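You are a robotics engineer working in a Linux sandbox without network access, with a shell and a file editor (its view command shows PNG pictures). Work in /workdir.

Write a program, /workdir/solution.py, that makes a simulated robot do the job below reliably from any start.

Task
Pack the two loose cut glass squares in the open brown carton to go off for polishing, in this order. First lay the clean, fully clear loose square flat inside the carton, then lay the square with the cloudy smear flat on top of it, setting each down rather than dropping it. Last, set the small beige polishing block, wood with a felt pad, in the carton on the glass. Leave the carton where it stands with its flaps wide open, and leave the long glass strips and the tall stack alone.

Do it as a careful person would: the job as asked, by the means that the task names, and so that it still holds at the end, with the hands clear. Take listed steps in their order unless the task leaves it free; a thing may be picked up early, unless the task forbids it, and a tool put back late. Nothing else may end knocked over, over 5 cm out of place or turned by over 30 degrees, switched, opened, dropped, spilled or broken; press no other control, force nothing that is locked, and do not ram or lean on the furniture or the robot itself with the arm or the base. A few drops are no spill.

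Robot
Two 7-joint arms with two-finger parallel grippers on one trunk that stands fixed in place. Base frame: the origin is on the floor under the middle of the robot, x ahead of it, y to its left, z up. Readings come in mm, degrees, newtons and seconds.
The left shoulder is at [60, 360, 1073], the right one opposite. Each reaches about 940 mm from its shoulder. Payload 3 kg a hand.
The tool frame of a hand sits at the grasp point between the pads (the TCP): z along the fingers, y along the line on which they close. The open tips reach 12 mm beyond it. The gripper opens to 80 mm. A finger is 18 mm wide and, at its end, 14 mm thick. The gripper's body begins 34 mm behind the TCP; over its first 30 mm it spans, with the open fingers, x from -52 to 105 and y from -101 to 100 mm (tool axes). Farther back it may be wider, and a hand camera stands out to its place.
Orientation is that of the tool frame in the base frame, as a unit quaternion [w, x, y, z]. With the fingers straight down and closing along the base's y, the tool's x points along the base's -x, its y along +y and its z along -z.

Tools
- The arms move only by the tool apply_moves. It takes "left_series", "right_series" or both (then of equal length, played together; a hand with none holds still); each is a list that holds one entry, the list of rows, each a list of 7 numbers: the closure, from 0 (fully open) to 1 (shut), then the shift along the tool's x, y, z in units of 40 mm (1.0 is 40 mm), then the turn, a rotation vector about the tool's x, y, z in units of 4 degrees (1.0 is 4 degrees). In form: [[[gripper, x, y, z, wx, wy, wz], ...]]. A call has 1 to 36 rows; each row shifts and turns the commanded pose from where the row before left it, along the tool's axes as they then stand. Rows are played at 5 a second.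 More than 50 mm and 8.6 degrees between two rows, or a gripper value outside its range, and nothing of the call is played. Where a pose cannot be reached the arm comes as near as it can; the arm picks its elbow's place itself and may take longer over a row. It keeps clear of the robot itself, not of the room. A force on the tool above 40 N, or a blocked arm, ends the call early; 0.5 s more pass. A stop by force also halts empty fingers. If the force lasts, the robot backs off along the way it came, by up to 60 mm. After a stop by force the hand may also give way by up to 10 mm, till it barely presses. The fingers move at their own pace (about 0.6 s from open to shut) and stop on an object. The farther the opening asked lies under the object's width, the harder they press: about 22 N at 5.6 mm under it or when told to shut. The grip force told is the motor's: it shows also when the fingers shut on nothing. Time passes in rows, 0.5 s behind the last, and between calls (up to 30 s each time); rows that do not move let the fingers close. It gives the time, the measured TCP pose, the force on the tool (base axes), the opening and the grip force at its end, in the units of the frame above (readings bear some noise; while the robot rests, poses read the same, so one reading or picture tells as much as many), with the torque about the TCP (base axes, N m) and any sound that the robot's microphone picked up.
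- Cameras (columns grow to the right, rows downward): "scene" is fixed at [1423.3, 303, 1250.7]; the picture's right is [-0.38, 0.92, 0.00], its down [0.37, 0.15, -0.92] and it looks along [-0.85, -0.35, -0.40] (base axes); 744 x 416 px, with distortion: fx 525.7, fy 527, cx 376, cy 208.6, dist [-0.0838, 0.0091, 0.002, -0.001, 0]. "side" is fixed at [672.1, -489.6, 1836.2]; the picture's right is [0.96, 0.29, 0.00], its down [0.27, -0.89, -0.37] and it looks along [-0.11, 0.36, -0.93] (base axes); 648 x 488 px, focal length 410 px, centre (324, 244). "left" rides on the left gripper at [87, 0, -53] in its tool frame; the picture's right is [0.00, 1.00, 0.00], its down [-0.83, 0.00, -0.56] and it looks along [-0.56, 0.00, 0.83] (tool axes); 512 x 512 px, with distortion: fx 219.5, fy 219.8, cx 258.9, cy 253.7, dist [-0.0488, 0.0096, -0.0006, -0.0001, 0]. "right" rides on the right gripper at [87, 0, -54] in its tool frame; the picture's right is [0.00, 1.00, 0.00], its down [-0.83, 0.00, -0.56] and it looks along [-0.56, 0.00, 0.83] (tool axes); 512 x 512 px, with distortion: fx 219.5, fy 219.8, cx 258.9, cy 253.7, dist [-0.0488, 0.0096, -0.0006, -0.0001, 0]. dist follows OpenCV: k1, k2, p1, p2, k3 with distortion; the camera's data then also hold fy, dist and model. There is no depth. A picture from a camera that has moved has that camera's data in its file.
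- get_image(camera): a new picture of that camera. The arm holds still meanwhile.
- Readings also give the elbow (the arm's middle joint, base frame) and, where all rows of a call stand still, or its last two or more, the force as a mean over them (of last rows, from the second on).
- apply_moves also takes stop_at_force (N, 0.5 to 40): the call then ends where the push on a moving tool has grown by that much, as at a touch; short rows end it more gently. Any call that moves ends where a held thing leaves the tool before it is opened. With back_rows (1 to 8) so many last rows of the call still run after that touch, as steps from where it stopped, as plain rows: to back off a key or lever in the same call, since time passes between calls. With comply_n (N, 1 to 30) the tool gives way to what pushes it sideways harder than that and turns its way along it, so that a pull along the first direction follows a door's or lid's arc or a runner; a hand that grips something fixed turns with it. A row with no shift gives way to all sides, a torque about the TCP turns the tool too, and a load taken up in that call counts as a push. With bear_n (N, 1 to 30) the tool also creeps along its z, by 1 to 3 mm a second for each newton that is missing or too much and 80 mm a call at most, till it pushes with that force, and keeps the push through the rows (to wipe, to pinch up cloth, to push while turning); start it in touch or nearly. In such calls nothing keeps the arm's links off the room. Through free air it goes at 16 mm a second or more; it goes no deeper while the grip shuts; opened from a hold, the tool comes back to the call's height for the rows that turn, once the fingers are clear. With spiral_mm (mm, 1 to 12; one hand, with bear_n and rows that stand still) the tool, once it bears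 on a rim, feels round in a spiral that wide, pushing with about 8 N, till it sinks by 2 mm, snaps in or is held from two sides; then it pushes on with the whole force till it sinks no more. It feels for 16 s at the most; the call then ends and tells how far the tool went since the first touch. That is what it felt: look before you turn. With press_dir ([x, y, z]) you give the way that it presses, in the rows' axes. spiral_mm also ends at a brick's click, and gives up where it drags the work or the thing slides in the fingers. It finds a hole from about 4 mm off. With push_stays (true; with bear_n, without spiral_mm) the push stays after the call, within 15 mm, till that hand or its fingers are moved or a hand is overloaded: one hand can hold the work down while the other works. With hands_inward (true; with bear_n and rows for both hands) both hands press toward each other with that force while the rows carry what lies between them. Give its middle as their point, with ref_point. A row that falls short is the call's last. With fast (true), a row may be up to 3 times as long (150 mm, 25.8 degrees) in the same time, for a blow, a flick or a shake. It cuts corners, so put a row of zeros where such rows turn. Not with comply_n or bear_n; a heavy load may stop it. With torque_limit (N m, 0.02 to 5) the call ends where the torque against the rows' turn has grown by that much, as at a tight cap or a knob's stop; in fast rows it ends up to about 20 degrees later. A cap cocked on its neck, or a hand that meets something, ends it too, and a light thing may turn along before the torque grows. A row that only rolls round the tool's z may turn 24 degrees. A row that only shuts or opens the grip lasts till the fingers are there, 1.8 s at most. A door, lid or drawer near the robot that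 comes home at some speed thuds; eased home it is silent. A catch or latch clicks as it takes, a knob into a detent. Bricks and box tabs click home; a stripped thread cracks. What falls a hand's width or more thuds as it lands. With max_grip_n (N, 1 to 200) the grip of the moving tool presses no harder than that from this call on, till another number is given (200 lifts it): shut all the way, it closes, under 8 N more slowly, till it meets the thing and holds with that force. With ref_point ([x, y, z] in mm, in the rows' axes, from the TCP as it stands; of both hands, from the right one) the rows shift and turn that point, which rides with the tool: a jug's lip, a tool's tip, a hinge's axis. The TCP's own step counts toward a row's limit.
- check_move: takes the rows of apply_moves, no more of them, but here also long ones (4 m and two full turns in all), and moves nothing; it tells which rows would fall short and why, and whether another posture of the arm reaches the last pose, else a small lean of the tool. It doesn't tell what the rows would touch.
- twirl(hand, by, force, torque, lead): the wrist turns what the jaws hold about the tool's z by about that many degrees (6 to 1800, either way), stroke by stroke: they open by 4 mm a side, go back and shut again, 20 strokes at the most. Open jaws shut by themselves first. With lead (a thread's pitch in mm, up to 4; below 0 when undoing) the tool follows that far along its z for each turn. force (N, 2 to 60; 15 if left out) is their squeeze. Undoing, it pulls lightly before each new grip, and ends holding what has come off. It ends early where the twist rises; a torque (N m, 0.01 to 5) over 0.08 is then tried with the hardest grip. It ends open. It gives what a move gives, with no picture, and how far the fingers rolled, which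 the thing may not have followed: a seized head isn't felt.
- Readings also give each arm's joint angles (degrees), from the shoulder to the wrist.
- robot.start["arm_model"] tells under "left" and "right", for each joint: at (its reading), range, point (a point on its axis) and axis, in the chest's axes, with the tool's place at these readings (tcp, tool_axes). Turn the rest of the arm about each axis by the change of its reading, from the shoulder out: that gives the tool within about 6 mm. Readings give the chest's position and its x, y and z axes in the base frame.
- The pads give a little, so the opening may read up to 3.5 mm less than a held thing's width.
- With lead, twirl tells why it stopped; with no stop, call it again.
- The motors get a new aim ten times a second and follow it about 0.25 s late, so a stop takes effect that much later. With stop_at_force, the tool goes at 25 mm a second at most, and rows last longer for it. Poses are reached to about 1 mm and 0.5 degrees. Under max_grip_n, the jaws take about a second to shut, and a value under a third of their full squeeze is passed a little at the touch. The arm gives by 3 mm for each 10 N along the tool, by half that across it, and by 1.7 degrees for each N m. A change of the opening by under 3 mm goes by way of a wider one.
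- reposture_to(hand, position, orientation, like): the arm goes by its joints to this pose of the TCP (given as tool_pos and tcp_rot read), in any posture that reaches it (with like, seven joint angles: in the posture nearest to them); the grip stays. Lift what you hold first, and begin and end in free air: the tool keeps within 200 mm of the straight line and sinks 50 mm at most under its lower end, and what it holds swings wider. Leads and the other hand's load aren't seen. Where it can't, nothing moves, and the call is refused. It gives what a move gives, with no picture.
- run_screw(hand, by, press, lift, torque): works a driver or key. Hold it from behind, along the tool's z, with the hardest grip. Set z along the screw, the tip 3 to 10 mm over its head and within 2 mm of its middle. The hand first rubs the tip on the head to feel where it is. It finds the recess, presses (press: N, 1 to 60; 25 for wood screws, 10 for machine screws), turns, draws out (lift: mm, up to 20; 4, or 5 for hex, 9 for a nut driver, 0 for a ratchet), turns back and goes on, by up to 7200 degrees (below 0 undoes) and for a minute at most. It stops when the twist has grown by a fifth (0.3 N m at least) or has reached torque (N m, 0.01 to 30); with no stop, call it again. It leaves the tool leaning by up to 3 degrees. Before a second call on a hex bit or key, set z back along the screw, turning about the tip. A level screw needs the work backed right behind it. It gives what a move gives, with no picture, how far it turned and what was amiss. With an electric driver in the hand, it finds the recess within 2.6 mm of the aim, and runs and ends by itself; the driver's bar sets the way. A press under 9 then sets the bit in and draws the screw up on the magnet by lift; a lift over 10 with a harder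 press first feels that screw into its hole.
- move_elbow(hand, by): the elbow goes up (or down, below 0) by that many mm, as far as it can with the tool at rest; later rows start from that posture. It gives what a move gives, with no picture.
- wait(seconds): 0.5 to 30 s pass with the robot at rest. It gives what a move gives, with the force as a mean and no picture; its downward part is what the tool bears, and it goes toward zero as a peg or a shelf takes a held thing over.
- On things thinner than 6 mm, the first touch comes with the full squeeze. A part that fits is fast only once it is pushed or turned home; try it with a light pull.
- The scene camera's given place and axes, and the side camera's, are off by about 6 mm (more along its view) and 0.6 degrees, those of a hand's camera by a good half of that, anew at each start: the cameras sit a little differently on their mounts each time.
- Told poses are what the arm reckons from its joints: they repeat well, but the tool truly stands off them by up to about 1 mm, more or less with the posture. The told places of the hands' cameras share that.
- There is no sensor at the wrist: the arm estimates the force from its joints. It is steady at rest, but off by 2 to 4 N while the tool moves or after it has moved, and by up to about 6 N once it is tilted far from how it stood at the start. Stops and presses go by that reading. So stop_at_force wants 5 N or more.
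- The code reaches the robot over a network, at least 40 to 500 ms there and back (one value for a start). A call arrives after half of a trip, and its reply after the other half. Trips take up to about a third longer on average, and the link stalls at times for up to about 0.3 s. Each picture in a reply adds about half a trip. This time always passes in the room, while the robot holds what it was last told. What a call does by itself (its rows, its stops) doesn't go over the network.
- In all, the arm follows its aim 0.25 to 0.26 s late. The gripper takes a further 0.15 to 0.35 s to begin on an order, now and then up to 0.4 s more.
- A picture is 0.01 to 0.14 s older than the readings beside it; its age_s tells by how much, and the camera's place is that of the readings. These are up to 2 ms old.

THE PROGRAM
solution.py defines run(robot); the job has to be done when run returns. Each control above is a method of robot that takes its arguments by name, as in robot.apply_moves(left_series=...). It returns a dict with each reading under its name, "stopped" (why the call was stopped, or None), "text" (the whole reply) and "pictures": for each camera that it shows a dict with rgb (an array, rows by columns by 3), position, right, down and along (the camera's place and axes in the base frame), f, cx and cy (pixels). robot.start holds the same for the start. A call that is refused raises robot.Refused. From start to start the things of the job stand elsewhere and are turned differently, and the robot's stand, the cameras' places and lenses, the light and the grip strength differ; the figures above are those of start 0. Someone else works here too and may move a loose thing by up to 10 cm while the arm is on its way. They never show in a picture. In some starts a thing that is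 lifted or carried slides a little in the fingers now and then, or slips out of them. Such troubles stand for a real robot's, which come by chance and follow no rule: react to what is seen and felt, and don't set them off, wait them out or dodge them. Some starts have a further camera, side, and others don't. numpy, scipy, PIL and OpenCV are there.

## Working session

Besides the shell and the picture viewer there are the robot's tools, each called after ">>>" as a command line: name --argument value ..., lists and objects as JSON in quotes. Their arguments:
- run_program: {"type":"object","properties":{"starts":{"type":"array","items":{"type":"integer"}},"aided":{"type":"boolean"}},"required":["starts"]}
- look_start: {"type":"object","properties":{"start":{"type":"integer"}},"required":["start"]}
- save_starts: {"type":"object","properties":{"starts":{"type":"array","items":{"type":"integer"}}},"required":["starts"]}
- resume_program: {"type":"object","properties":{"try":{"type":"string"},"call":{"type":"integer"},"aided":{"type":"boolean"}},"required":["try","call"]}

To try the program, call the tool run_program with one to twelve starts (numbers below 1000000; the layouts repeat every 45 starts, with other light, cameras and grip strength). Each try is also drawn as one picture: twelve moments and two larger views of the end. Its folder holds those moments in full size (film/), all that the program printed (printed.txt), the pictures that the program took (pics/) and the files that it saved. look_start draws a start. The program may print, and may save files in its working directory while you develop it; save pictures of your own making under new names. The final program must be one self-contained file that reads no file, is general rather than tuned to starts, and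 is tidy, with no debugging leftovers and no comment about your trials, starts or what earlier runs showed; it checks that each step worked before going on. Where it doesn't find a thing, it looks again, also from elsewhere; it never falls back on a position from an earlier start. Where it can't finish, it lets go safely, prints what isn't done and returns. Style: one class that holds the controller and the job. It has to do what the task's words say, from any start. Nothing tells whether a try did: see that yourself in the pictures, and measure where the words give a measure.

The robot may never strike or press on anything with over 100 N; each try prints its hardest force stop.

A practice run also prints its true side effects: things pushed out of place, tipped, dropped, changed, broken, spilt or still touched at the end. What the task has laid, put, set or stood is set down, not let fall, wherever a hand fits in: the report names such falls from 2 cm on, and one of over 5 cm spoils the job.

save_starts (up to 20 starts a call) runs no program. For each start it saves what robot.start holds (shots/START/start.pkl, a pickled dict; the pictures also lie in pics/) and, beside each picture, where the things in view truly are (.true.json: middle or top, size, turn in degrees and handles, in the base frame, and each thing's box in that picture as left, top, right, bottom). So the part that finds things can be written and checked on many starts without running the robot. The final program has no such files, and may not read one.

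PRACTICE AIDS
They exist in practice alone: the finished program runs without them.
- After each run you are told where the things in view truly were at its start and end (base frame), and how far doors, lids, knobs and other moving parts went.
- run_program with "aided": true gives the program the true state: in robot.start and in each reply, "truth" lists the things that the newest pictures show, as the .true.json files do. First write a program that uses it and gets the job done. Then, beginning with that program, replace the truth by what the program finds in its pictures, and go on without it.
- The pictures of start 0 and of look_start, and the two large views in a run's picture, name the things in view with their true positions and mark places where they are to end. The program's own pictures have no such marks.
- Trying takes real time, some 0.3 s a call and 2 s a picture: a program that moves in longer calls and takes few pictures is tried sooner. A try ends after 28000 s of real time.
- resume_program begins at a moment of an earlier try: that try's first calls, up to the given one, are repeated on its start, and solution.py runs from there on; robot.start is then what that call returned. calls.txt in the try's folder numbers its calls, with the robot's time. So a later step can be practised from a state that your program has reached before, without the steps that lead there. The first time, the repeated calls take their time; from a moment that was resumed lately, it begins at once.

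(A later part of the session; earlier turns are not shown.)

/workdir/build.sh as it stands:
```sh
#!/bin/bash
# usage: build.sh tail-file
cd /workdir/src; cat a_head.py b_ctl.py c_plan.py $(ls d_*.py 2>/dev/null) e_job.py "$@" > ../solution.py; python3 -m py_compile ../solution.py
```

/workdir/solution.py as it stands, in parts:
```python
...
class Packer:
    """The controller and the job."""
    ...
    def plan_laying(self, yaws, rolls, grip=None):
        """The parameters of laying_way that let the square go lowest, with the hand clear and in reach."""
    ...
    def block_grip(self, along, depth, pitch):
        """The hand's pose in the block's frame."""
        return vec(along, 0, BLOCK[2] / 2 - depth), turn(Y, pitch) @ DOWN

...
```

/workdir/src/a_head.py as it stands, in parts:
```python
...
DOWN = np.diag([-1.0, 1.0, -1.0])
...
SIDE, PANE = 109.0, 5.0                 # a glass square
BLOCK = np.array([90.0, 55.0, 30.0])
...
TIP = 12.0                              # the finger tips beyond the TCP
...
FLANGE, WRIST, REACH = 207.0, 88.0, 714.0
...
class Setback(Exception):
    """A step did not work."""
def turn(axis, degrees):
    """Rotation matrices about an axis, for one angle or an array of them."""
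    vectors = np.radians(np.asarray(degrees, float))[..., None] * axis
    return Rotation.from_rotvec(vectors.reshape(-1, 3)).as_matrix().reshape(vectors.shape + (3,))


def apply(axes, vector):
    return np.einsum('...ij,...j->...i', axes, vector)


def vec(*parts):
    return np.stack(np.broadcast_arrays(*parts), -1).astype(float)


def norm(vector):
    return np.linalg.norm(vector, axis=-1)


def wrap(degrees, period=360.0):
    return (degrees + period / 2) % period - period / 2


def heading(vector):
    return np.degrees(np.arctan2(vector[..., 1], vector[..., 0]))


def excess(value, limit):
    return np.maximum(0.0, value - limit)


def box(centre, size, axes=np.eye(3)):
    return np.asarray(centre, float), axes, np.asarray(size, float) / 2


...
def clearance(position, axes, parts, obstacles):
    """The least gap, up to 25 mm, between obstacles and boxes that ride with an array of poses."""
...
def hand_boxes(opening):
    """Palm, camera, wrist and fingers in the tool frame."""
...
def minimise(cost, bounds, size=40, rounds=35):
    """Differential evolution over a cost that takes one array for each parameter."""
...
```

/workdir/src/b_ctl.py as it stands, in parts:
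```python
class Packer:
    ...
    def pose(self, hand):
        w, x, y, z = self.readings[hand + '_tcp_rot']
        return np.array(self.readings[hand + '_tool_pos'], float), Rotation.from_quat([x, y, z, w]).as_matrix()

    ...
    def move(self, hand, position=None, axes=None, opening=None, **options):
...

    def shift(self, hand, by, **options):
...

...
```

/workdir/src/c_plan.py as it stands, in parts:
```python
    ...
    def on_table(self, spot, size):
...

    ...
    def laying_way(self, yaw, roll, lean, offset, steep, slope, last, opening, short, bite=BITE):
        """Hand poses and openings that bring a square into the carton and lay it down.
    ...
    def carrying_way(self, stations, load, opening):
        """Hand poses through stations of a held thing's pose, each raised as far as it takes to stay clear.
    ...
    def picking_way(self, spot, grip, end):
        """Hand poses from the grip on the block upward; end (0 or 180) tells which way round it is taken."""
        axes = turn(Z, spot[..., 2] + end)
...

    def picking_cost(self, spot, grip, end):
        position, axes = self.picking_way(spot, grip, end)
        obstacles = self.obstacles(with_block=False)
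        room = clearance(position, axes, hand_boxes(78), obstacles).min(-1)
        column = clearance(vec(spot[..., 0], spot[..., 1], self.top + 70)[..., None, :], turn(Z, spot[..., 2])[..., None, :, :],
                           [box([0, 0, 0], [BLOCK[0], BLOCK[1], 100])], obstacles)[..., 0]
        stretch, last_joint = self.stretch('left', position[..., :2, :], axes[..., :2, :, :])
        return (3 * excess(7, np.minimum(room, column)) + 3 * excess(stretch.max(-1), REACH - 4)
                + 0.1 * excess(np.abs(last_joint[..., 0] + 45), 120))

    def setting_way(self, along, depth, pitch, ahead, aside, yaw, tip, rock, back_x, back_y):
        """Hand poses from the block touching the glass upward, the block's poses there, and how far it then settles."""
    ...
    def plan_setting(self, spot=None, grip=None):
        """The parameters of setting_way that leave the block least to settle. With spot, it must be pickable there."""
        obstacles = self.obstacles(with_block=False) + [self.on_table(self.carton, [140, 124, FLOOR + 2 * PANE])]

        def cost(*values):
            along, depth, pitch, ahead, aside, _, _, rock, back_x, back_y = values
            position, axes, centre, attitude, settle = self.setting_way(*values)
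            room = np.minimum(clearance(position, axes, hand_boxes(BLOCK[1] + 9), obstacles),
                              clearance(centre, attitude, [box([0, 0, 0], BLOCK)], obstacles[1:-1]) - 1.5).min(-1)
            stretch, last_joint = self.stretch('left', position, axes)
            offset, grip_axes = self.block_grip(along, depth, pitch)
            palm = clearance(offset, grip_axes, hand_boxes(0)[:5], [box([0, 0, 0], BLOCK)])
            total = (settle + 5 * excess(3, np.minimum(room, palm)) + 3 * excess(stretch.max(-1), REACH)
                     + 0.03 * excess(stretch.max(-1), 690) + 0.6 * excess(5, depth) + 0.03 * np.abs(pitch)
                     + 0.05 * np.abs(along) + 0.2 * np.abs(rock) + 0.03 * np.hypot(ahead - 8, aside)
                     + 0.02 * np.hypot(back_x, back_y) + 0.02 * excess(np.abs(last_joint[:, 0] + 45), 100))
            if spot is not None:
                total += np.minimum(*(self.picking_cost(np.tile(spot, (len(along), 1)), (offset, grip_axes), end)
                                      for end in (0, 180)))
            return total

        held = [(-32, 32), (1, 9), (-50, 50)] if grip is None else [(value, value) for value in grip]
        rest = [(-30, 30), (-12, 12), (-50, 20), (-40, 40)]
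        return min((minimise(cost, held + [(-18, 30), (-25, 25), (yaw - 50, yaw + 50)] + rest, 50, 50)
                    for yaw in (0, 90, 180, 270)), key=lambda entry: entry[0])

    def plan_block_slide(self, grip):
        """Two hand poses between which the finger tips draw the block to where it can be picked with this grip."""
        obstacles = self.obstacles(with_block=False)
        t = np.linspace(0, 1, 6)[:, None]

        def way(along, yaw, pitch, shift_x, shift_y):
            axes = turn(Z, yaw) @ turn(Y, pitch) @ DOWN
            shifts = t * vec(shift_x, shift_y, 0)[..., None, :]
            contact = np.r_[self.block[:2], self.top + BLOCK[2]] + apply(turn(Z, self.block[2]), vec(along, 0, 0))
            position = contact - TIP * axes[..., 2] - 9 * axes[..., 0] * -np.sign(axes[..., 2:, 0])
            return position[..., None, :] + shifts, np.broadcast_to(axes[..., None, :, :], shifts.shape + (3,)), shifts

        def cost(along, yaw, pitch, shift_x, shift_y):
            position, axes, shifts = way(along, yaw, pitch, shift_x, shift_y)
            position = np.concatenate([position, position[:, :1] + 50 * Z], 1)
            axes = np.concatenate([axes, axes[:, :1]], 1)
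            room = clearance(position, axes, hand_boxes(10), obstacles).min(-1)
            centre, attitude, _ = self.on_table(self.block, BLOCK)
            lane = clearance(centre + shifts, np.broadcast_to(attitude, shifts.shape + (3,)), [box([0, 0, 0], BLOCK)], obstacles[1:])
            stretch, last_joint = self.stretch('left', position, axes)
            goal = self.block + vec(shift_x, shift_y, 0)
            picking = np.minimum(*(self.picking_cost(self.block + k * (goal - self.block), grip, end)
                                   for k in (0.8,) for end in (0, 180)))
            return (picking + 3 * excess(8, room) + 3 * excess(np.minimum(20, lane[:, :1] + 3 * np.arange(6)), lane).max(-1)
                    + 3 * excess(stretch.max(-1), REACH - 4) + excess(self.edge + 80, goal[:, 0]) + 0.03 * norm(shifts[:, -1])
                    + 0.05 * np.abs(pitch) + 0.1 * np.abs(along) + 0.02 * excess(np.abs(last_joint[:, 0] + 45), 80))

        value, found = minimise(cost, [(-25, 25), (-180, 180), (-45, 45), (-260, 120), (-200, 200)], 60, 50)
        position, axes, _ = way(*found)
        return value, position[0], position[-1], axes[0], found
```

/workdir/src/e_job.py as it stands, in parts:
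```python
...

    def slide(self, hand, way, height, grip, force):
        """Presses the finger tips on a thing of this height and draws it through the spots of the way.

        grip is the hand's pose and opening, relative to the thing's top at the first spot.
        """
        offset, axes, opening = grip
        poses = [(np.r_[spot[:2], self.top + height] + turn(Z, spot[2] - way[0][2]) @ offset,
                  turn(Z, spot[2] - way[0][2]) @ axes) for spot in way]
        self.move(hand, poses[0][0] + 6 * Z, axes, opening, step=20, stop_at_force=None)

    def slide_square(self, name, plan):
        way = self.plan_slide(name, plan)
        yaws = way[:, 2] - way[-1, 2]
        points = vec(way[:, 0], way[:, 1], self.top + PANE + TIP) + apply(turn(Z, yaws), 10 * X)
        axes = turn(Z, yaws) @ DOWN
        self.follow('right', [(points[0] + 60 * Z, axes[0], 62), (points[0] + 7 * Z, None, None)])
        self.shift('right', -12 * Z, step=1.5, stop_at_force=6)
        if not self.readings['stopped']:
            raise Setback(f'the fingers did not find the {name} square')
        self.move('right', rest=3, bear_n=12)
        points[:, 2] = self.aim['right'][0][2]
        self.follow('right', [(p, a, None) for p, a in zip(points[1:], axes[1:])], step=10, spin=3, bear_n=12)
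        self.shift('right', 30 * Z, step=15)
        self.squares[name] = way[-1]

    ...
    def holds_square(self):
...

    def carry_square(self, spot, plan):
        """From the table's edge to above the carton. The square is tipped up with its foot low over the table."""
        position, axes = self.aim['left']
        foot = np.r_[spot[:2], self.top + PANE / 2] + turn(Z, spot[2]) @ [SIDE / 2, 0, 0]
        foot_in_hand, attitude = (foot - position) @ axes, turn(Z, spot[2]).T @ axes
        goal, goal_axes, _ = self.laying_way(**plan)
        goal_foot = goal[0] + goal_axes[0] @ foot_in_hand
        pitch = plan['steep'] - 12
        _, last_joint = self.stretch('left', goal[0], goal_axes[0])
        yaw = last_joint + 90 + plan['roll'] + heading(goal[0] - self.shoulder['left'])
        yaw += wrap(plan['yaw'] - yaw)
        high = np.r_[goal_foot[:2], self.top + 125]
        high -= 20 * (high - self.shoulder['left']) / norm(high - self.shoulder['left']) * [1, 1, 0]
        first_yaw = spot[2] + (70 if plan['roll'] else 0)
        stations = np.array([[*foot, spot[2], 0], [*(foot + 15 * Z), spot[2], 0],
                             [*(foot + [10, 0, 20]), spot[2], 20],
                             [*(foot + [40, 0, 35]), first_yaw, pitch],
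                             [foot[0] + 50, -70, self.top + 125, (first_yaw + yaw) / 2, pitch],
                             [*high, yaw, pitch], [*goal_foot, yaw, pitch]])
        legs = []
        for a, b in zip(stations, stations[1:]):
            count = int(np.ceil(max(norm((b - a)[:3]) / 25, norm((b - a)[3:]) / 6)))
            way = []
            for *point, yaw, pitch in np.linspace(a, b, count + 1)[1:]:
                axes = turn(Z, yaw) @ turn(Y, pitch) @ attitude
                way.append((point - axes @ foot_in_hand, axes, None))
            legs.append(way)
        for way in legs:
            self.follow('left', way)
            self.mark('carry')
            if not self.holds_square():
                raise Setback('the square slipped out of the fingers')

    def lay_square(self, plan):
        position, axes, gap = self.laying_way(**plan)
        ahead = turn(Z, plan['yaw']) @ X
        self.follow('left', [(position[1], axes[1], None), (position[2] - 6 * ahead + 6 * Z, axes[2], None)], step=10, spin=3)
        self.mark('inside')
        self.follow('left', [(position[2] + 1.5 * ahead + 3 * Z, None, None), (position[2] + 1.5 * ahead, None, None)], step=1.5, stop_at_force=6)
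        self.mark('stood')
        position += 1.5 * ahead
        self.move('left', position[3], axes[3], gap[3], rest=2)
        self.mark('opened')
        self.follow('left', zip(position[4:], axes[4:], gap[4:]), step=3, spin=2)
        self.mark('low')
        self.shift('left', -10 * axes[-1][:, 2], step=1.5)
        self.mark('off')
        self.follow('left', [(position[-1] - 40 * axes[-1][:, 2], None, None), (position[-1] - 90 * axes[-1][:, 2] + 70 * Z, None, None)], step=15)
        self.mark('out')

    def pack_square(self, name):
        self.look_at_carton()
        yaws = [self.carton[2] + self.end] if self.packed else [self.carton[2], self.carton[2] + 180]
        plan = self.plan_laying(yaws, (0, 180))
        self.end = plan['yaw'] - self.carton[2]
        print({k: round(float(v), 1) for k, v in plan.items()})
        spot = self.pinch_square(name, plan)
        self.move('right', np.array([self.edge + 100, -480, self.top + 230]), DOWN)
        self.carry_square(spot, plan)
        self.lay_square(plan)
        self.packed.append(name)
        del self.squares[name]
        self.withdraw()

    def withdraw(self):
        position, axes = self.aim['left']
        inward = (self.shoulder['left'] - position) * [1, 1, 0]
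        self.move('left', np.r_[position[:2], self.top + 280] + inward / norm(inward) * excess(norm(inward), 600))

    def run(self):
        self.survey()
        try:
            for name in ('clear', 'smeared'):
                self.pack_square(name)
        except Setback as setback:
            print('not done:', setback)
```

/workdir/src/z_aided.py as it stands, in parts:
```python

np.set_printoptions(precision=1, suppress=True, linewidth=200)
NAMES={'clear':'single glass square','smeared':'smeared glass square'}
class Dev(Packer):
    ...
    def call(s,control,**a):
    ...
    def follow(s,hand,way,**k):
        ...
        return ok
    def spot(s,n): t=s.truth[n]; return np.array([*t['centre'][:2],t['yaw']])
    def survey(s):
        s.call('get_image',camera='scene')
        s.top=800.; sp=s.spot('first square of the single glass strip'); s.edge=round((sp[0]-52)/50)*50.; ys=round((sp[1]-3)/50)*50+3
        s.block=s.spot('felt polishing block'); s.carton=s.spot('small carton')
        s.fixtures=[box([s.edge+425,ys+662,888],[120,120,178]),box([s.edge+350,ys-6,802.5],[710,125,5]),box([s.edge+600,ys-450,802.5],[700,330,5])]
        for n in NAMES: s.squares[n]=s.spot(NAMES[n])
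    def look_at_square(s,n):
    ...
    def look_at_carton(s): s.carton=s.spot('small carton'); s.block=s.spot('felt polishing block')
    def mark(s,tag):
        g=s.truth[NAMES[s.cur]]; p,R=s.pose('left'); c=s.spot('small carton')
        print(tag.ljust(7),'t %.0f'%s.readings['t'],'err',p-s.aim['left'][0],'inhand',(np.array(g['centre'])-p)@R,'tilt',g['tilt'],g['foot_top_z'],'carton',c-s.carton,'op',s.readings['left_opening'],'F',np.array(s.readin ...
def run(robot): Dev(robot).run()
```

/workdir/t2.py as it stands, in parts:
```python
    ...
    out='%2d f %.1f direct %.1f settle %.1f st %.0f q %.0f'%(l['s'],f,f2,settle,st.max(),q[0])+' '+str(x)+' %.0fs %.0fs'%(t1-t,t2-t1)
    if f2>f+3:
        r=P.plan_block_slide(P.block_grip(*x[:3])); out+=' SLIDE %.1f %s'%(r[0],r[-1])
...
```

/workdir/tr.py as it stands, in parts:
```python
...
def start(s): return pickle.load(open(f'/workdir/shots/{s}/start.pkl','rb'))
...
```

```bash
cd /workdir && python3 - <<'E'
p='src/c_plan.py'; s=open(p).read()
i=s.index("    def plan_block_slide")
s=s[:i]+'''    def plan_block_slide(self, grip):
        """Hand positions and the attitude in which the finger tips draw the block to where this grip can take it."""
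        obstacles = self.obstacles(with_block=False)
        centre, attitude, _ = self.on_table(self.block, BLOCK)
        t = np.linspace(0, 1, 7)[:, None]

        def way(along, yaw, pitch, via_x, via_y, end_x, end_y):
            via, end = vec(via_x, via_y, 0)[..., None, :], vec(end_x, end_y, 0)[..., None, :]
            shifts = np.concatenate([t * via, via + t[1:] * end], -2)
            axes = turn(Z, yaw) @ turn(Y, pitch) @ DOWN
            contact = centre + apply(attitude, vec(along, 0, BLOCK[2] / 2))
            position = contact - TIP * axes[..., 2] + 9 * axes[..., 0] * np.tanh(20 * axes[..., 2:, 0])
            return position[..., None, :] + shifts, axes, shifts

        def cost(along, yaw, pitch, *legs):
            position, axes, shifts = way(along, yaw, pitch, *legs)
            position = np.concatenate([position, position[:, :1] + 50 * Z], 1)
            axes = np.broadcast_to(axes[:, None], position.shape + (3,))
            room = clearance(position, axes, hand_boxes(10), obstacles)
            lane = clearance(centre + shifts, np.broadcast_to(attitude, shifts.shape + (3,)), [box([0, 0, 0], BLOCK)], obstacles[1:])
            stretch, last_joint = self.stretch('left', position, axes)
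            goal = self.block + shifts[:, -1]
            picking = np.minimum(*(self.picking_cost(goal, grip, end, 18) for end in (0, 180)))
            return (picking + 3 * excess(8, room.min(-1)) + 0.2 * excess(20, room).mean(-1)
                    + 3 * excess(np.minimum(20, lane[:, :1] + 0.2 * norm(shifts)), lane).max(-1)
                    + 3 * excess(stretch.max(-1), REACH - 2) + excess(self.edge + 80, centre[0] + shifts[..., 0]).max(-1)
                    + 0.03 * (np.hypot(*legs[:2]) + np.hypot(*legs[2:])) + 0.05 * np.abs(pitch) + 0.1 * np.abs(along)
                    + 0.02 * excess(np.abs(last_joint[:, 0] + 45), 80))

        legs = [(-200, 60), (-180, 180)] * 2
        value, found = min((minimise(cost, [(-25, 25), (yaw - 90, yaw + 90), (-45, 45)] + legs, 50, 50) for yaw in (0, 180)),
                           key=lambda entry: entry[0])
        position, axes, _ = way(*found)
        return value, position[::6], axes, found

'''
s=s.replace("def picking_cost(self, spot, grip, end):","def picking_cost(self, spot, grip, end, margin=7):")
s=s.replace("""        obstacles = self.obstacles(with_block=False)
        room = clearance(position, axes, hand_boxes(78), obstacles).min(-1)""","""        obstacles = self.obstacles(with_block=False)[1:]
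        room = clearance(position, axes, hand_boxes(78), obstacles).min(-1)""")
s=s.replace("""        column = clearance(vec(spot[..., 0], spot[..., 1], self.top + 70)[..., None, :], turn(Z, spot[..., 2])[..., None, :, :],
                           [box([0, 0, 0], [BLOCK[0], BLOCK[1], 100])], obstacles)[..., 0]""","""        column = clearance(vec(spot[:, 0], spot[:, 1], self.top + 80), turn(Z, spot[:, 2]),
                           [box([0, 0, 0], [BLOCK[0], BLOCK[1], 100])], obstacles)""")
s=s.replace("3 * excess(7, np.minimum(room, column)) + 3 * excess(stretch.max(-1), REACH - 4)","3 * excess(margin, np.minimum(room, column)) + 3 * excess(stretch.max(-1), REACH + 5 - margin)")
s=s.replace("""            palm = clearance(offset, grip_axes, hand_boxes(0)[:5], [box([0, 0, 0], BLOCK)])
""","""            palm = clearance(offset, grip_axes, hand_boxes(0)[:5], [box([0, 0, 0], BLOCK), box(-59 * Z, [600, 600, 100])])
""")
s=s.replace("""        held = [(-32, 32), (1, 9), (-50, 50)] if grip is None else [(value, value) for value in grip]
        rest = [(-30, 30), (-12, 12), (-50, 20), (-40, 40)]
        return min((minimise(cost, held + [(-18, 30), (-25, 25), (yaw - 50, yaw + 50)] + rest, 50, 50)
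                    for yaw in (0, 90, 180, 270)), key=lambda entry: entry[0])
""","""        held = [(-32, 32), (1, 9), (-35, 50)] if grip is None else [(value, value) for value in grip]
        rest = [(-32, 32), (-12, 12), (-50, 20), (-40, 40)]
        return min((minimise(cost, held + [(-18, 30), (-25, 25), (yaw - 35, yaw + 35)] + rest, 50, 80)
                    for yaw in range(30, 360, 60)), key=lambda entry: entry[0])
""")
open(p,'w').write(s)
E
./build.sh z_aided.py; sed -i 's/if f2>f+3:/if f2>f+4:/' t2.py; (OMP_NUM_THREADS=1 python3 t2.py 0 > /tmp/o0 2>&1 & OMP_NUM_THREADS=1 python3 t2.py 1 > /tmp/o1 2>&1; wait); sort -n /tmp/o0 /tmp/o1 | awk '$3>4 || $5>4'
```

```text
 0 f 5.0 direct 6.3 settle 0.0 st 714 q -201 [  1.7   1.1   9.   -6.7   5.6 105.9   0.   -0.   -0.8   1. ] 4s 7s
 2 f 1.8 direct 4.2 settle 0.0 st 515 q -121 [  6.3   3.2   4.3   7.8 -10.3 271.   -0.    0.    0.6  -0.1] 4s 7s
 3 f 10.2 direct 134.3 settle 5.0 st 714 q -118 [-15.    1.2  13.  -15.4   3.1 236.1   5.6   1.4  -2.3  -1.1] 4s 8s SLIDE 6.4 [-12.7  90.5  30.6 -36.6  55.   -1.1   4.8]
 7 f 2.1 direct 7.1 settle 0.0 st 594 q 57 [ 5.4  2.7  5.4  6.2  7.1 78.3  0.   0.  -0.5 -0.7] 4s 7s SLIDE 1.6 [ -0.  -78.7   0.   22.7  41.5   2.8   3.6]
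 9 f 10.7 direct 10.7 settle 4.6 st 713 q -201 [  1.4   1.   15.5  -7.5  -0.7 123.   -3.9  -3.4  -6.6   0.2] 4s 7s
11 f 13.2 direct 13.0 settle 9.9 st 714 q -161 [-20.6   4.7  15.3 -12.7  -1.3 244.7  13.1  -0.1   1.2   0.4] 4s 7s
14 f 22.4 direct 83.1 settle 16.2 st 714 q -158 [ 31.8   4.6  45.7   7.2   8.1 209.7 -16.5   9.1   0.2   0.2] 3s 8s SLIDE 2.8 [ -0.  -17.9 -18.  -49.8  12.2  -3.3   1.1]
19 f 1.8 direct 20.9 settle 0.0 st 682 q -79 [  3.4   3.1   4.6   7.7 -12.  269.5   0.    0.    0.3   0.3] 4s 9s SLIDE 1.8 [ -0.4   2.  -14.3 -21.   14.8  -6.    0.6]
20 f 7.8 direct 119.4 settle 2.9 st 713 q -201 [  1.8   1.7   9.5  -6.1  -1.3 106.8   3.6  -0.1 -16.5  -8.3] 4s 8s SLIDE 37.8 [ -25.    20.3  -30.7  -19.3   96.4 -143.8  -14.7]
21 f 13.8 direct 14.2 settle 8.7 st 714 q -196 [-16.6   2.7  16.  -10.8   2.8 112.3  11.5  -0.   -0.2  -4.1] 4s 7s
22 f 1.9 direct 4.5 settle 0.0 st 585 q -44 [  4.6   3.1   4.6   5.9 -10.9 269.8  -0.    0.    0.1  -0.1] 4s 8s
23 f 18.1 direct 17.2 settle 13.6 st 712 q -140 [ 31.2   4.8  28.4  -5.6  10.9 206.8 -16.2   3.6  -3.8  -1.6] 4s 6s
26 f 16.0 direct 80.5 settle 6.3 st 708 q -14 [-32.    1.1 -26.7   0.2   9.4 270.1   8.2   0.   -6.8   2.9] 4s 7s SLIDE 2.5 [ -0.  -19.3 -27.5 -29.7  10.7  -1.3  -0. ]
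28 f 4.9 direct 8.0 settle 0.8 st 713 q -143 [  2.1   1.2   9.2  -6.   -3.1 255.7   0.9   0.1  -4.8  11.4] 4s 7s
30 f 43.4 direct 47.5 settle 17.5 st 714 q -182 [ 32.    1.   50.   -3.6   6.9 131.9 -19.9  -7.2   1.7  -0.4] 4s 7s SLIDE 3.6 [ -0.  -17.7  -4.2  -2.2  -2.9  -3.   -2.1]
31 f 1.9 direct 69.3 settle 0.0 st 445 q -92 [  6.7   3.    4.7   6.9  -7.6 270.3   0.   -0.    0.4   0.3] 4s 7s SLIDE 2.3 [  0.1  54.   -7.2 -10.3  -5.2 -28.6 -36.1]
32 f 1.9 direct 102.1 settle 0.1 st 612 q -5 [  3.    3.1   4.7   4.3 -12.2 269.9  -0.1  -0.    0.   -0.1] 4s 8s SLIDE 53.1 [   0.1   -5.7   -8.2  -10.7 -176.6  -49.5  -74.7]
33 f 17.7 direct 38.3 settle 7.7 st 714 q 26 [-32.    1.1 -30.9 -11.3 -10.9  89.7  10.   -0.2  -1.2   0.1] 4s 7s SLIDE 1.9 [ -0.    9.6 -21.9 -13.6  14.9  -1.    3.6]
34 f 3.5 direct 68.4 settle 0.0 st 704 q 111 [ 4.6  3.2  4.4 -4.1 11.7 90.3 -0.  -0.  -2.3 -1. ] 4s 7s SLIDE 1.4 [  0.   12.6  -8.5 -27.9  -1.   -4.9  -0.4]
```

```bash
cd /workdir && cat > t3.py <<'E'
from solution import *
import pickle,time,sys
from tr import start
class Rb: start=start(0)
def mk(s):
    l=pickle.load(open('layouts.pkl','rb'))[s]
    P=Packer(Rb); P.top=800.; P.edge=round((l['sp'][0]-52)/50)*50.; ys=l['sp'][1]
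    P.carton=np.r_[l['c'],l['cy']]; P.block=np.r_[l['b'],l['by']]
    P.fixtures=[box([P.edge+425,ys+662,888],[120,120,178]),box([P.edge+350,ys-6,802.5],[710,125,5]),box([P.edge+600,ys-450,802.5],[700,330,5])]
    pl=P.plan_laying([l['cy'],l['cy']+180],(0,)); P.end=pl['yaw']-l['cy']; return P
if __name__=='__main__':
  for s,g in [(20,[1.8,1.7,9.5]),(32,[3,3.1,4.7])]:
    P=mk(s); grip=P.block_grip(*g); print(P.carton,P.block,P.edge)
    v,pos,ax,f=P.plan_block_slide(grip); print(v,f)
    A=np.broadcast_to(ax,(3,3,3)); print(clearance(pos,A,hand_boxes(10),P.obstacles(False)),P.stretch('left',pos,A))
    xs=np.arange(560,1000,20.)
    for y in np.arange(620,60,-20.):
        sp=vec(xs,y,P.block[2]); c=np.minimum(*(P.picking_cost(sp,grip,e,18) for e in(0,180)))
        print('%4d'%y,''.join('.' if k<1 else 'o' if k<10 else '#' for k in c))
E
python3 t3.py
```

```text
[ 897.  243. -141.] [964. 420. -17.] 550.0
37.77509445297579 [ -24.9   20.   -30.7  -18.1   94.6 -142.7  -20.6]
[-0.3 18.6 24.8] (array([712. , 704.7, 562.2]), array([21.1, 12.8, 12.6]))
 620 ...........o##########
 600 ...........oo#########
 580 ............ooo#######
 560 ............ooo#######
 540 ............ooo#######
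 520 ............ooo#######
 500 .............oo#######
 480 .............oo#######
 460 ............oo########
 440 ...........###########
 420 .........o############
 400 .........#############
 380 ........o#############
 360 ........##############
 340 .......###############
 320 .......###############
 300 ......################
 280 .......###############
 260 .......###############
 240 ......oo##############
 220 ......oo##############
 200 ......oo##############
 180 .......o##############
 160 ........o#############
 140 .........o############
 120 ######################
 100 ######################
  80 ######################
[724. 372.  86.] [ 875.  388. -127.] 450.0
53.138374277337135 [   0.1   -5.7   -8.2  -10.7 -176.6  -49.5  -74.7]
[-5.8  1.1 25. ] (array([707.1, 709.5, 679.1]), array([-8. ,  5. , 11.2]))
 620 .........#############
 600 .........#############
 580 .........#############
 560 .........o############
 540 ######################
 520 ######################
 500 ######################
 480 ######################
 460 ######################
 440 ######################
 420 ######################
 400 ######################
 380 ######################
 360 ######################
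 340 ######################
 320 ######################
 300 ######################
 280 ######################
 260 ######################
 240 ######################
 220 ...###################
 200 ....o########oo#######
 180 ..............########
 160 ..............########
 140 ..............########
 120 .............o########
 100 ######################
  80 ######################
```

```bash
cd /workdir && python3 - <<'E'
p='src/e_job.py'; s=open(p).read()
i=s.index("    def slide(self"); j=s.index("    def slide_square")
s=s[:i]+'''    def slide(self, hand, points, axes, opening, force):
        """Presses the finger tips on a thing's top at the first pose and draws it along the others."""
        self.follow(hand, [(points[0] + 50 * Z, axes[0], opening), (points[0] + 7 * Z, None, None)], step=25)
        self.shift(hand, -13 * Z, step=1.5, stop_at_force=6)
        if not self.readings['stopped']:
            self.shift(hand, 60 * Z)
            raise Setback('the finger tips found nothing to press on')
        press = dict(bear_n=force, press_dir=(-Z @ axes[0]).tolist())
        self.move(hand, rest=3, **press)
        drop = (self.pose(hand)[0] - points[0]) * Z
        self.follow(hand, [(p + drop, a, None) for p, a in zip(points[1:], axes[1:])], step=8, spin=3, **press)
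        self.shift(hand, 50 * Z, step=15)

'''+s[j:]
i=s.index("        axes = turn(Z, yaws) @ DOWN\n"); j=s.index("        self.squares[name] = way[-1]")
s=s[:i]+"        self.slide('right', points, turn(Z, yaws) @ DOWN, 62, 12)\n"+s[j:]
s=s.replace("position, axes = self.aim['left']","position, axes = self.pose('left')")
i=s.index("    def carry_square"); j=s.index("    def lay_square")
s=s[:i]+'''    def carry_square(self, spot, plan):
        """From the table's edge to above the carton."""
        position, axes = self.pose('left')
        centre, attitude, _ = self.on_table(spot, [SIDE, SIDE, PANE])
        load = box((centre - position) @ axes, [SIDE, SIDE, PANE], axes.T @ attitude)
        goal, goal_axes, _ = self.laying_way(**plan)
        _, last_joint = self.stretch('left', goal[0], goal_axes[0])
        yaw = last_joint + 90 + plan['roll'] + heading(goal[0] - self.shoulder['left'])
        yaw += wrap(plan['yaw'] - yaw)
        pitch = plan['steep'] - 12
        end = np.r_[goal[0] + goal_axes[0] @ load[0], yaw, pitch]
        lifted = np.r_[centre + 20 * Z, spot[2], 0]
        tipped = lifted + [25, 0, 25, 0, 22]
        middle = np.r_[tipped[0] + 30, -60, self.top + 75, (2 * spot[2] + yaw) / 3 if plan['roll'] else spot[2], pitch]
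        self.shift('left', 20 * Z, step=10)
        self.mark('lifted')
        way = list(zip(*self.carrying_way([lifted, tipped, middle, end], load, PANE), [None] * 200))
        for start in range(0, len(way), 12):
            self.follow('left', way[start:start + 12])
            self.mark('carry')
            if not self.holds_square():
                raise Setback('the square slipped out of the fingers')

'''+s[j:]
s=s.replace("self.follow('left', [(position[1], axes[1], None), (position[2] - 6","self.move('left', position[0], axes[0], step=15)\n        self.follow('left', [(position[1], axes[1], None), (position[2] - 6")
i=s.index("    def withdraw")
s=s[:i]+'''    def swing(self, position, axes):
        """Takes the left hand high over the table to a pose, turning the way that its last joint allows."""
        start, start_axes = self.pose('left')
        _, last_joint = self.stretch('left', position, axes)
        bearing = heading(position - self.shoulder['left'])
        yaw_now = heading(start_axes[:, 1]) - 90
        yaw_now += 360 * np.round((self.readings['left_joint angles'][6] + heading(start - self.shoulder['left']) - yaw_now) / 360)
        yaw = heading(axes[:, 1]) - 90
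        yaw += 360 * np.round((last_joint + bearing - yaw) / 360)
        leans = Rotation.from_matrix([turn(Z, -yaw_now) @ start_axes @ DOWN, turn(Z, -yaw) @ axes @ DOWN]).as_rotvec()
        ends = [self.drawn_in(start), self.drawn_in(position)]
        way = [(ends[0], None, None)]
        for t in np.linspace(0, 1, 2 + int(abs(yaw - yaw_now) / 30))[1:]:
            lean = Rotation.from_rotvec(leans[0] + t * (leans[1] - leans[0])).as_matrix()
            way.append((ends[0] + t * (ends[1] - ends[0]), turn(Z, yaw_now + t * (yaw - yaw_now)) @ lean @ DOWN, None))
        self.follow('left', way + [(position, axes, None)], spin=8.4)

    def drawn_in(self, position):
        """A point above the tallest thing on the table and well within reach, near this one."""
        inward = (self.shoulder['left'] - position) * [1, 1, 0]
        return np.r_[position[:2], max(position[2], self.top + 250)] + inward / norm(inward) * excess(norm(inward), 700)

    def pack_block(self):
        free_cost, free = self.plan_setting()
        for _ in range(3):
            self.look_at_block()
            cost, plan = self.plan_setting(self.block)
            print('block', self.block, free_cost, cost, plan)
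            if cost < free_cost + 5:
                break
            value, points, axes, found = self.plan_block_slide(self.block_grip(*free[:3]))
            print('slide', value, found, 'expect', self.block + points[-1] - points[0])
            self.swing(points[0] + 80 * Z, axes)
            self.slide('left', points, [axes] * len(points), 10, 8)
        grip = self.block_grip(*plan[:3])
        end = min((0, 180), key=lambda end: self.picking_cost(self.block[None], grip, end)[0])
        position, axes = self.picking_way(self.block, grip, end)
        self.move('left', opening=80)
        self.swing(position[-1], axes[-1])
        self.move('left', position[1], step=25)
        self.move('left', position[0], step=8, stop_at_force=8)
        self.move('left', opening=0, rest=3)
        self.mark('gripped')
        self.move('left', position[-1], step=20)
        self.mark('lifted')
        position, axes, *_ = self.setting_way(*plan)
        self.swing(position[-1] + 20 * Z, axes[-1])
        self.mark('over')
        self.follow('left', [(position[-1], None, None), (position[1], axes[1], None)], step=12)
        self.follow('left', [(position[0] + 5 * Z, axes[0], None)], step=6)
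        self.mark('low')
        self.move('left', position[0] - 1 * Z, axes[0], step=1.2, stop_at_force=6)
        self.mark('down')
        self.move('left', opening=BLOCK[1] + 9, rest=3)
        self.mark('open')
        self.follow('left', [(position[1], None, None), (position[-1], None, None)], step=10)
        self.mark('out')

'''+s[i:]
i=s.index("    def withdraw"); j=s.index("    def run(self)")
s=s[:i]+'''    def withdraw(self):
        self.move('left', self.drawn_in(self.pose('left')[0]))

'''+s[j:]
s=s.replace("""                self.pack_square(name)
""","""                self.pack_square(name)
            self.pack_block()
            self.withdraw()
""")
s=s.replace("        self.move('right', np.array([self.edge + 100, -480, self.top + 230]), DOWN)\n","        self.move('right', np.array([self.edge + 100, -480, self.top + 230]), DOWN)\n")
open(p,'w').write(s)
p='src/z_aided.py'; s=open(p).read()
s=s.replace("np.set_printoptions","LOG=open('log.txt','w',buffering=1)\n_print=print\ndef print(*a): _print(*a,file=LOG)\nnp.set_printoptions")
s=s.replace("NAMES={","NAMES={'block':'felt polishing block',").replace("for n in NAMES:","for n in('clear','smeared'):")
s=s.replace("return np.array([*t['centre'][:2],t['yaw']])","return np.array([*t.get('centre',t.get('top'))[:2],t['yaw']])").replace("s.spot('small carton')","s.spot('small carton_top')")
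s=s.replace("'err',p-s.aim['left'][0],","")
s=s.replace("    def mark(s","    def look_at_block(s): s.cur='block'; s.call('get_image',camera='scene'); s.look_at_carton()\n    def mark(s")
s=s.replace("'tilt',g['tilt']","'yaw',g['yaw'],'tilt',g['tilt']")
open(p,'w').write(s)
E
cat > src/z_blockonly.py <<'E'
class Dev2(Dev):
    def run(s):
        s.survey(); pl=s.plan_laying([s.carton[2],s.carton[2]+180],(0,)); s.end=pl['yaw']-s.carton[2]
        s.pack_block(); s.withdraw()
def run(robot): Dev2(robot).run()
E
./build.sh z_aided.py z_blockonly.py
```

```text
(no output)
```

>>> run_program --starts '[3,33]' --aided true

```text
start 3: the program ran to its end; ended at 72 s after 22 calls; force stops 0; side effects: none; picture: runs/012_start3/film.png
truly, at the start (base frame, mm): single glass square middle [730.0, -243.0, 802.0], turned -58.0 degrees; small carton top [889.0, 190.0, 804.0], turned -10.0 degrees; smeared glass square middle [600.0, -407.0, 802.0], turned -168.0 degrees; felt polishing block middle [859.0, 336.0, 815.0], turned -44.0 degrees; first square of the single glass strip middle [552.0, -47.0, 802.0], turned -91.0 degrees; first square of the left glass strip middle [806.0, -388.0, 802.0], turned -90.0 degrees; second square of the single glass strip middle [661.0, -49.0, 802.0], turned -91.0 degrees; first square of the middle glass strip middle [806.0, -498.0, 802.0], turned -90.0 degrees; carton front flap middle [873.0, 95.0, 886.0], turned to 150.0 degrees (shut 0.0, open 150.0)
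truly, at the end (base frame, mm): single glass square middle [730.0, -243.0, 802.0], turned -58.0 degrees; small carton top [889.0, 190.0, 804.0], turned -10.0 degrees; smeared glass square middle [600.0, -407.0, 802.0], turned -168.0 degrees; felt polishing block middle [876.0, 195.0, 819.0], turned -134.0 degrees; carton back flap middle [905.0, 285.0, 886.0], turned to 150.0 degrees (shut 0.0, open 150.0); carton front flap middle [873.0, 95.0, 886.0], turned to 150.0 degrees (shut 0.0, open 150.0); small carton middle [889.0, 190.0, 835.0], turned -10.0 degrees; third square of the single glass strip middle [770.0, -51.0, 802.0], turned -91.0 degrees; second square of the single glass strip middle [661.0, -49.0, 802.0], turned -91.0 degrees; first square of the left glass strip middle [806.0, -388.0, 802.0], turned -90.0 degrees; fourth square of the single glass strip middle [879.0, -52.0, 802.0], turned -91.0 degrees; first square of the single glass strip middle [552.0, -47.0, 802.0], turned -91.0 degrees; first square of the middle glass strip middle [806.0, -498.0, 802.0], turned -90.0 degrees; top square of the stack middle [925.0, 616.0, 973.0], turned -89.0 degrees; stacked glass square middle [927.0, 615.0, 968.0], turned -90.0 degrees; stacked glass square middle [924.0, 614.0, 953.0], turned -89.0 degrees
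truly, parts that move: carton front flap turns from 0 (shut) to 150 (open) degrees: 150 at the start, 150 to 150 on the way, 150 at the end; carton back flap turns from 0 (shut) to 150 (open) degrees: 150 at the start, 150 to 150 on the way, 150 at the end

start 33: the program ran to its end; ended at 62 s after 22 calls; force stops 0; side effects: none; picture: runs/012_start33/film.png
truly, at the start (base frame, mm): single glass square middle [754.0, -185.0, 802.0], turned 122.0 degrees; small carton top [944.0, 169.0, 804.0], turned -80.0 degrees; smeared glass square middle [595.0, -409.0, 802.0], turned -116.0 degrees; felt polishing block middle [763.0, 182.0, 815.0], turned -78.0 degrees; first square of the left glass strip middle [806.0, -388.0, 802.0], turned -90.0 degrees; second square of the single glass strip middle [661.0, -49.0, 802.0], turned -91.0 degrees; first square of the single glass strip middle [552.0, -47.0, 802.0], turned -91.0 degrees; third square of the single glass strip middle [770.0, -51.0, 802.0], turned -91.0 degrees; carton front flap middle [849.0, 152.0, 886.0], turned to 150.0 degrees (shut 0.0, open 150.0); first square of the middle glass strip middle [806.0, -498.0, 802.0], turned -90.0 degrees; second square of the left glass strip middle [915.0, -388.0, 802.0], turned -90.0 degrees; fourth square of the single glass strip middle [879.0, -52.0, 802.0], turned -91.0 degrees; second square of the middle glass strip middle [915.0, -497.0, 802.0], turned -90.0 degrees
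truly, at the end (base frame, mm): single glass square middle [754.0, -185.0, 802.0], turned 122.0 degrees; small carton top [944.0, 169.0, 804.0], turned -80.0 degrees; smeared glass square middle [595.0, -409.0, 802.0], turned -116.0 degrees; felt polishing block middle [928.0, 178.0, 819.0], turned 9.0 degrees; carton front flap middle [849.0, 152.0, 886.0], turned to 150.0 degrees (shut 0.0, open 150.0); small carton middle [944.0, 169.0, 835.0], turned -80.0 degrees; first square of the left glass strip middle [806.0, -388.0, 802.0], turned -90.0 degrees; carton back flap middle [1039.0, 186.0, 886.0], turned to 150.0 degrees (shut 0.0, open 150.0); second square of the single glass strip middle [661.0, -49.0, 802.0], turned -91.0 degrees; first square of the single glass strip middle [552.0, -47.0, 802.0], turned -91.0 degrees; third square of the single glass strip middle [770.0, -51.0, 802.0], turned -91.0 degrees; fourth square of the single glass strip middle [879.0, -52.0, 802.0], turned -91.0 degrees; first square of the middle glass strip middle [806.0, -498.0, 802.0], turned -90.0 degrees; second square of the left glass strip middle [915.0, -388.0, 802.0], turned -90.0 degrees; fifth square of the single glass strip middle [988.0, -54.0, 802.0], turned -91.0 degrees; second square of the middle glass strip middle [915.0, -497.0, 802.0], turned -90.0 degrees
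truly, parts that move: carton front flap turns from 0 (shut) to 150 (open) degrees: 150 at the start, 150 to 150 on the way, 150 at the end; carton back flap turns from 0 (shut) to 150 (open) degrees: 150 at the start, 150 to 150 on the way, 150 at the end
```

```bash
cd /workdir && cat runs/012_*/log.txt
```

```text
block [859. 336. -44.] 11.2086999146318 134.24697222160313 [-11.9   5.3   2.9 -14.1  -0.6 235.6  10.2   4.1  -1.2  -0.3]
slide 7.163881502482348 [-13.   90.4  29.  -49.1  57.8  -8.4  19.2] expect [801.4 413.  -44. ]
block [803. 411. -44.] 11.2086999146318 10.34481751306316 [-13.6   1.5  11.2 -15.1   1.4 235.5   5.7   2.1  -1.4  -0.8]
gripped t 53 inhand [-16.1  -0.7  10.6] yaw -44.0 tilt 0 [800.0, 830.0] carton [0. 0. 0.] op 54.5 F [-0.3 -0.6  0.7] q [ -5.  56.   4.  67. -12.  65. -41.] st 676 
lifted  t 55 inhand [-16.9  -0.7  10.2] yaw -44.0 tilt 0 [900.0, 930.0] carton [0. 0. 0.] op 54.5 F [ 0.1  0.3 -1.8] q [ -5.  48.   4.  66. -12.  74. -42.] st 678 
over    t 60 inhand [-15.9  -0.3  10.6] yaw -134.0 tilt 6 [915.0, 955.0] carton [0. 0. 0.] op 54.5 F [-0.6  0.3 -0.1] q [   8.   64.   15.   39.  -29.   69. -112.] st 714 
low     t 64 inhand [-15.9   0.8  10.6] yaw -135.0 tilt 6 [819.0, 860.0] carton [0. 0. 0.] op 54.5 F [ 0.   0.1 -0.5] q [   8.   71.   13.   41.  -30.   60. -111.] st 713 
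down    t 66 inhand [-15.3  -0.2  10.6] yaw -135.0 tilt 6 [812.0, 853.0] carton [0. 0. 0.] op 54.5 F [-0.1  0.3  0.5] q [   8.   72.   13.   40.  -30.   60. -111.] st 714 
open    t 68 inhand [-18.8   0.1  24.3] yaw -134.0 tilt 0 [804.0, 834.0] carton [0. 0. 0.] op 64.5 F [-1.  -0.1  1.1] q [   8.   72.   13.   40.  -30.   60. -111.] st 713 
out     t 70 inhand [-41.1  -3.1 103.5] yaw -134.0 tilt 0 [804.0, 834.0] carton [0. 0. 0.] op 64.5 F [-1.2  0.1 -0.4] q [   8.   64.   14.   42.  -29.   66. -112.] st 712 
block [763. 182. -78.] 17.616630070901692 38.533053836341246 [ 32.    8.9  49.9 -11.2  -3.4 257.3 -28.1   4.3  -2.   -0.5]
slide 1.8828454702323938 [ -0.    9.9 -21.9 -11.8  13.1  -2.8   5.2] expect [748.4 200.3 -78. ]
block [749. 197. -78.] 17.616630070901692 17.54028862013698 [-32.    1.  -31.  -11.9 -10.7  89.9  10.1  -0.1  -2.    1.2]
gripped t 43 inhand [-20.9  -0.6  28.1] yaw -78.0 tilt 0 [800.0, 830.0] carton [0. 0. 0.] op 54.7 F [-1.3  1.3  0.5] q [-18.  45.  28.  99.  20.  33. -93.] st 579 
lifted  t 45 inhand [-20.4  -0.4  28.2] yaw -78.0 tilt 0 [900.0, 930.0] carton [0. 0. 0.] op 54.7 F [ 0.2  1.7 -1.9] q [-19.  35.  29. 101.  21.  41. -89.] st 573 
over    t 50 inhand [-20.5   0.2  27.6] yaw 9.0 tilt 10 [915.0, 960.0] carton [0. 0. 0.] op 54.7 F [ 0.7  1.2 -1.6] q [ 13.  62.   1.  43. -11.  55.  28.] st 711 
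low     t 54 inhand [-20.6  -0.4  28.1] yaw 10.0 tilt 10 [820.0, 866.0] carton [0. 0. 0.] op 54.7 F [-1.5 -0.5 -1.7] q [ 14.  71.   0.  42. -11.  49.  30.] st 713 
down    t 56 inhand [-20.7  -0.4  27.8] yaw 9.0 tilt 10 [813.0, 859.0] carton [0. 0. 0.] op 54.7 F [-1.3 -0.2 -1.2] q [ 14.  72.   0.  41. -11.  49.  29.] st 714 
open    t 57 inhand [-12.   -0.   42.7] yaw 9.0 tilt 0 [804.0, 834.0] carton [0. 0. 0.] op 63.8 F [-1.8  0.  -0.8] q [ 14.  72.   0.  41. -11.  49.  29.] st 714 
out     t 60 inhand [ 16.8  -1.9 119.4] yaw 9.0 tilt 0 [804.0, 834.0] carton [0. 0. 0.] op 63.8 F [-1.   2.  -0.5] q [ 14.  64.   0.  44. -11.  54.  28.] st 712 
```

```bash
cd /workdir && python3 - <<'E'
p='src/c_plan.py'; s=open(p).read()
i=s.index("    def plan_block_slide")
s=s[:i]+'''    def plan_block_slide(self, grip):
        """Hand positions, attitude and opening with which to draw the block to where this grip can take it.

        Both finger tips press on it; where there is no room for that, one finger of the open, tilted hand does.
        """
        obstacles = self.obstacles(with_block=False)
        centre, attitude, _ = self.on_table(self.block, BLOCK)
        t = np.linspace(0, 1, 7)[:, None]

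        def way(opening, along, across, yaw, pitch, roll, via_x, via_y, end_x, end_y):
            via, end = vec(via_x, via_y, 0)[..., None, :], vec(end_x, end_y, 0)[..., None, :]
            shifts = np.concatenate([t * via, via + t[1:] * end], -2)
            axes = turn(Z, yaw) @ turn(X, roll) @ turn(Y, pitch) @ DOWN
            lowest = -np.tanh(40 * axes[..., 2, :]) * [9, opening / 2 + 14, TIP]
            position = centre + apply(attitude, vec(along, across, BLOCK[2] / 2)) - apply(axes, lowest)
            return position[..., None, :] + shifts, axes, shifts

        def cost(opening, along, across, yaw, pitch, roll, *legs):
            position, axes, shifts = way(opening, along, across, yaw, pitch, roll, *legs)
            position = np.concatenate([position, position[:, :1] + 50 * Z], 1)
            axes = np.broadcast_to(axes[:, None], position.shape + (3,))
            room = clearance(position, axes, hand_boxes(opening), obstacles)
            lane = clearance(centre + shifts, np.broadcast_to(attitude, shifts.shape + (3,)),
                             [box([0, 0, 0], BLOCK)], obstacles[1:])
            stretch, last_joint = self.stretch('left', position, axes)
            picking = np.minimum(*(self.picking_cost(self.block + shifts[:, -1], grip, end, 18) for end in (0, 180)))
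            return (0.3 * picking + 3 * excess(6, room.min(-1)) + 0.3 * excess(20, room).mean(-1)
                    + 3 * excess(np.minimum(20, lane[:, :1] + 0.2 * norm(shifts)), lane).max(-1)
                    + 3 * excess(stretch.max(-1), REACH) + excess(self.edge + 80, centre[0] + shifts[..., 0]).max(-1)
                    + 0.02 * (np.hypot(*legs[:2]) + np.hypot(*legs[2:])) + 0.05 * np.hypot(pitch, roll)
                    + 0.1 * np.hypot(along, across) + 0.02 * excess(np.abs(last_joint[:, 0] + 45), 80))

        plans = []
        for opening, rolls, across in ((10, (0, 0), (0, 0)), (80, (4, 35), (-14, 14)), (80, (-35, -4), (-14, 14))):
            for yaw in (0, 120, 240):
                bounds = [(-30, 30), across, (yaw - 70, yaw + 70), (-45, 50), rolls] + [(-200, 60), (-180, 180)] * 2
                plans.append((*minimise(lambda *values: cost(opening, *values), bounds, 50, 60), opening))
            value, found, opening = min(plans, key=lambda entry: entry[0])
            if value < 15:
                break
        position, axes, _ = way(opening, *found)
        return value, position[::6], axes, opening, found

'''
open(p,'w').write(s)
p='src/e_job.py'; s=open(p).read()
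s=s.replace("value, points, axes, found = self.plan_block_slide","value, points, axes, opening, found = self.plan_block_slide").replace("[axes] * len(points), 10, 8)","[axes] * len(points), opening, 8)")
open(p,'w').write(s)
E
./build.sh z_aided.py; cat > t4.py <<'E'
from t3 import *
for s,g in [(20,[1.8,1.7,9.5]),(32,[3,3.1,4.7]),(3,[-15,1.2,13])]:
    P=mk(s); grip=P.block_grip(*g); t=time.time()
    v,pos,ax,op,f=P.plan_block_slide(grip); print(v,op,f,time.time()-t)
    A=np.broadcast_to(ax,(3,3,3)); print(clearance(pos,A,hand_boxes(op),P.obstacles(False)),P.stretch('left',pos,A))
E
python3 t4.py
```

```text
(no output)
```

```bash
cd /workdir && python3 t4.py; echo rc $?; cat t4.py
```

```text
rc 0
from t3 import *
for s,g in [(20,[1.8,1.7,9.5]),(32,[3,3.1,4.7]),(3,[-15,1.2,13])]:
    P=mk(s); grip=P.block_grip(*g); t=time.time()
    v,pos,ax,op,f=P.plan_block_slide(grip); print(v,op,f,time.time()-t)
    A=np.broadcast_to(ax,(3,3,3)); print(clearance(pos,A,hand_boxes(op),P.obstacles(False)),P.stretch('left',pos,A))
```

```bash
cd /workdir && cat log.txt
```

```text
10.333783781944884 10 [ -27.6    0.   135.1   50.     0.  -128.4   46.6  -29.5    8.7] 3.5033485889434814
[ 6. 25. 25.] (array([713.9, 602.1, 577.2]), array([106. , 100.4,  99. ]))
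25.021289248245814 80 [   7.2   11.   -10.3   -8.5  -19.1  -12.3 -177.5  -52.8  -39.8] 13.840035676956177
[ 1.  9. 25.] (array([713.7, 713.3, 670.1]), array([-13. ,  -0.9,   2.6]))
5.390669389703591 10 [-15.9   0.  273.6 -33.1   0.  -36.1  53.1  -5.4   7.8] 4.2252655029296875
[ 6.4 19.1 20. ] (array([700.7, 673.7, 670. ]), array([-95.2, -98.9, -99.5]))
```

```bash
cd /workdir && sed -i 's/^_print=print$/_print=print/; s/^def print(\*a): _print(\*a,file=LOG)$/def log(*a): _print(*a,file=LOG)/' src/z_aided.py && python3 - <<'E'
import re
p='/workdir/src/z_aided.py'; s=open(p).read()
s=s.replace("LOG=open('log.txt','w',buffering=1)\n_print=print\ndef log(*a): _print(*a,file=LOG)\n","if __name__!='solution':\n    LOG=open('log.txt','w',buffering=1); _print=print\n    def print(*a): _print(*a,file=LOG)\n")
open(p,'w').write(s)
E
./build.sh z_aided.py; cat > t4.py <<'E'
from t3 import *
P=mk(32); obstacles=P.obstacles(False); centre,attitude,_=P.on_table(P.block,BLOCK)
for opening, rolls, across in ((10, (0, 0), (0, 0)),(10, (-35, 35), (-14, 14)), (80, (4, 45), (-14, 14)), (80, (-45, -4), (-14, 14))):
  for yaw in(0,90,180,270):
    def cost(along,across,yaw,pitch,roll):
        axes = turn(Z, yaw) @ turn(X, roll) @ turn(Y, pitch) @ DOWN
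        lowest = -np.tanh(40 * axes[..., 2, :]) * [9, opening / 2 + 14, TIP]
        position = centre + apply(attitude, vec(along, across, BLOCK[2] / 2)) - apply(axes, lowest)
        return -clearance(position,axes,hand_boxes(opening),obstacles)+3*excess(P.stretch('left',position,axes)[0],714)
    print(opening,*minimise(cost,[(-34,34),across,(yaw-50,yaw+50),(-45,50),rolls],50,60))
E
python3 t4.py
```

```text
10 1.873808314093342 [ 4.9  0.  -4.  -5.4  0. ]
10 20.56871791147155 [ 27.2   0.  140.    3.3   0. ]
10 9.256773272814371 [-34.    0.  176.   43.3   0. ]
10 17.398036561548317 [ 15.4   0.  320.   -3.9   0. ]
10 3.504122495330593 [-30.9   6.4 -42.4 -23.1  19.7]
10 4.818324785373558 [-31.4  10.3  86.    0.  -27.7]
10 4.168093244968166 [-33.6  13.4 207.8  14.   12.8]
10 3.51003589322087 [-24.5  10.5 313.5 -21.6  21.3]
80 -2.5028119295316076 [11.1 13.6  4.2 -8.2 25.8]
80 8.272862420464321 [-34.  -13.9  40.   -3.4   4. ]
80 0.48859524129825616 [-34.   -4.  210.    3.8  35.9]
80 3.504354185145665 [-30.    7.  256.9   4.5  29.7]
80 -1.1243865622150873 [-11.   -4.1  -5.9  -7.3 -14.5]
80 3.5052603096410966 [-26.9   9.   73.1  -6.4 -29.4]
80 -6.96370308074777 [-34.    4.5 178.3  15.1  -4. ]
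80 12.539121255817193 [-34.  -14.  232.4  -3.2  -4.2]
```

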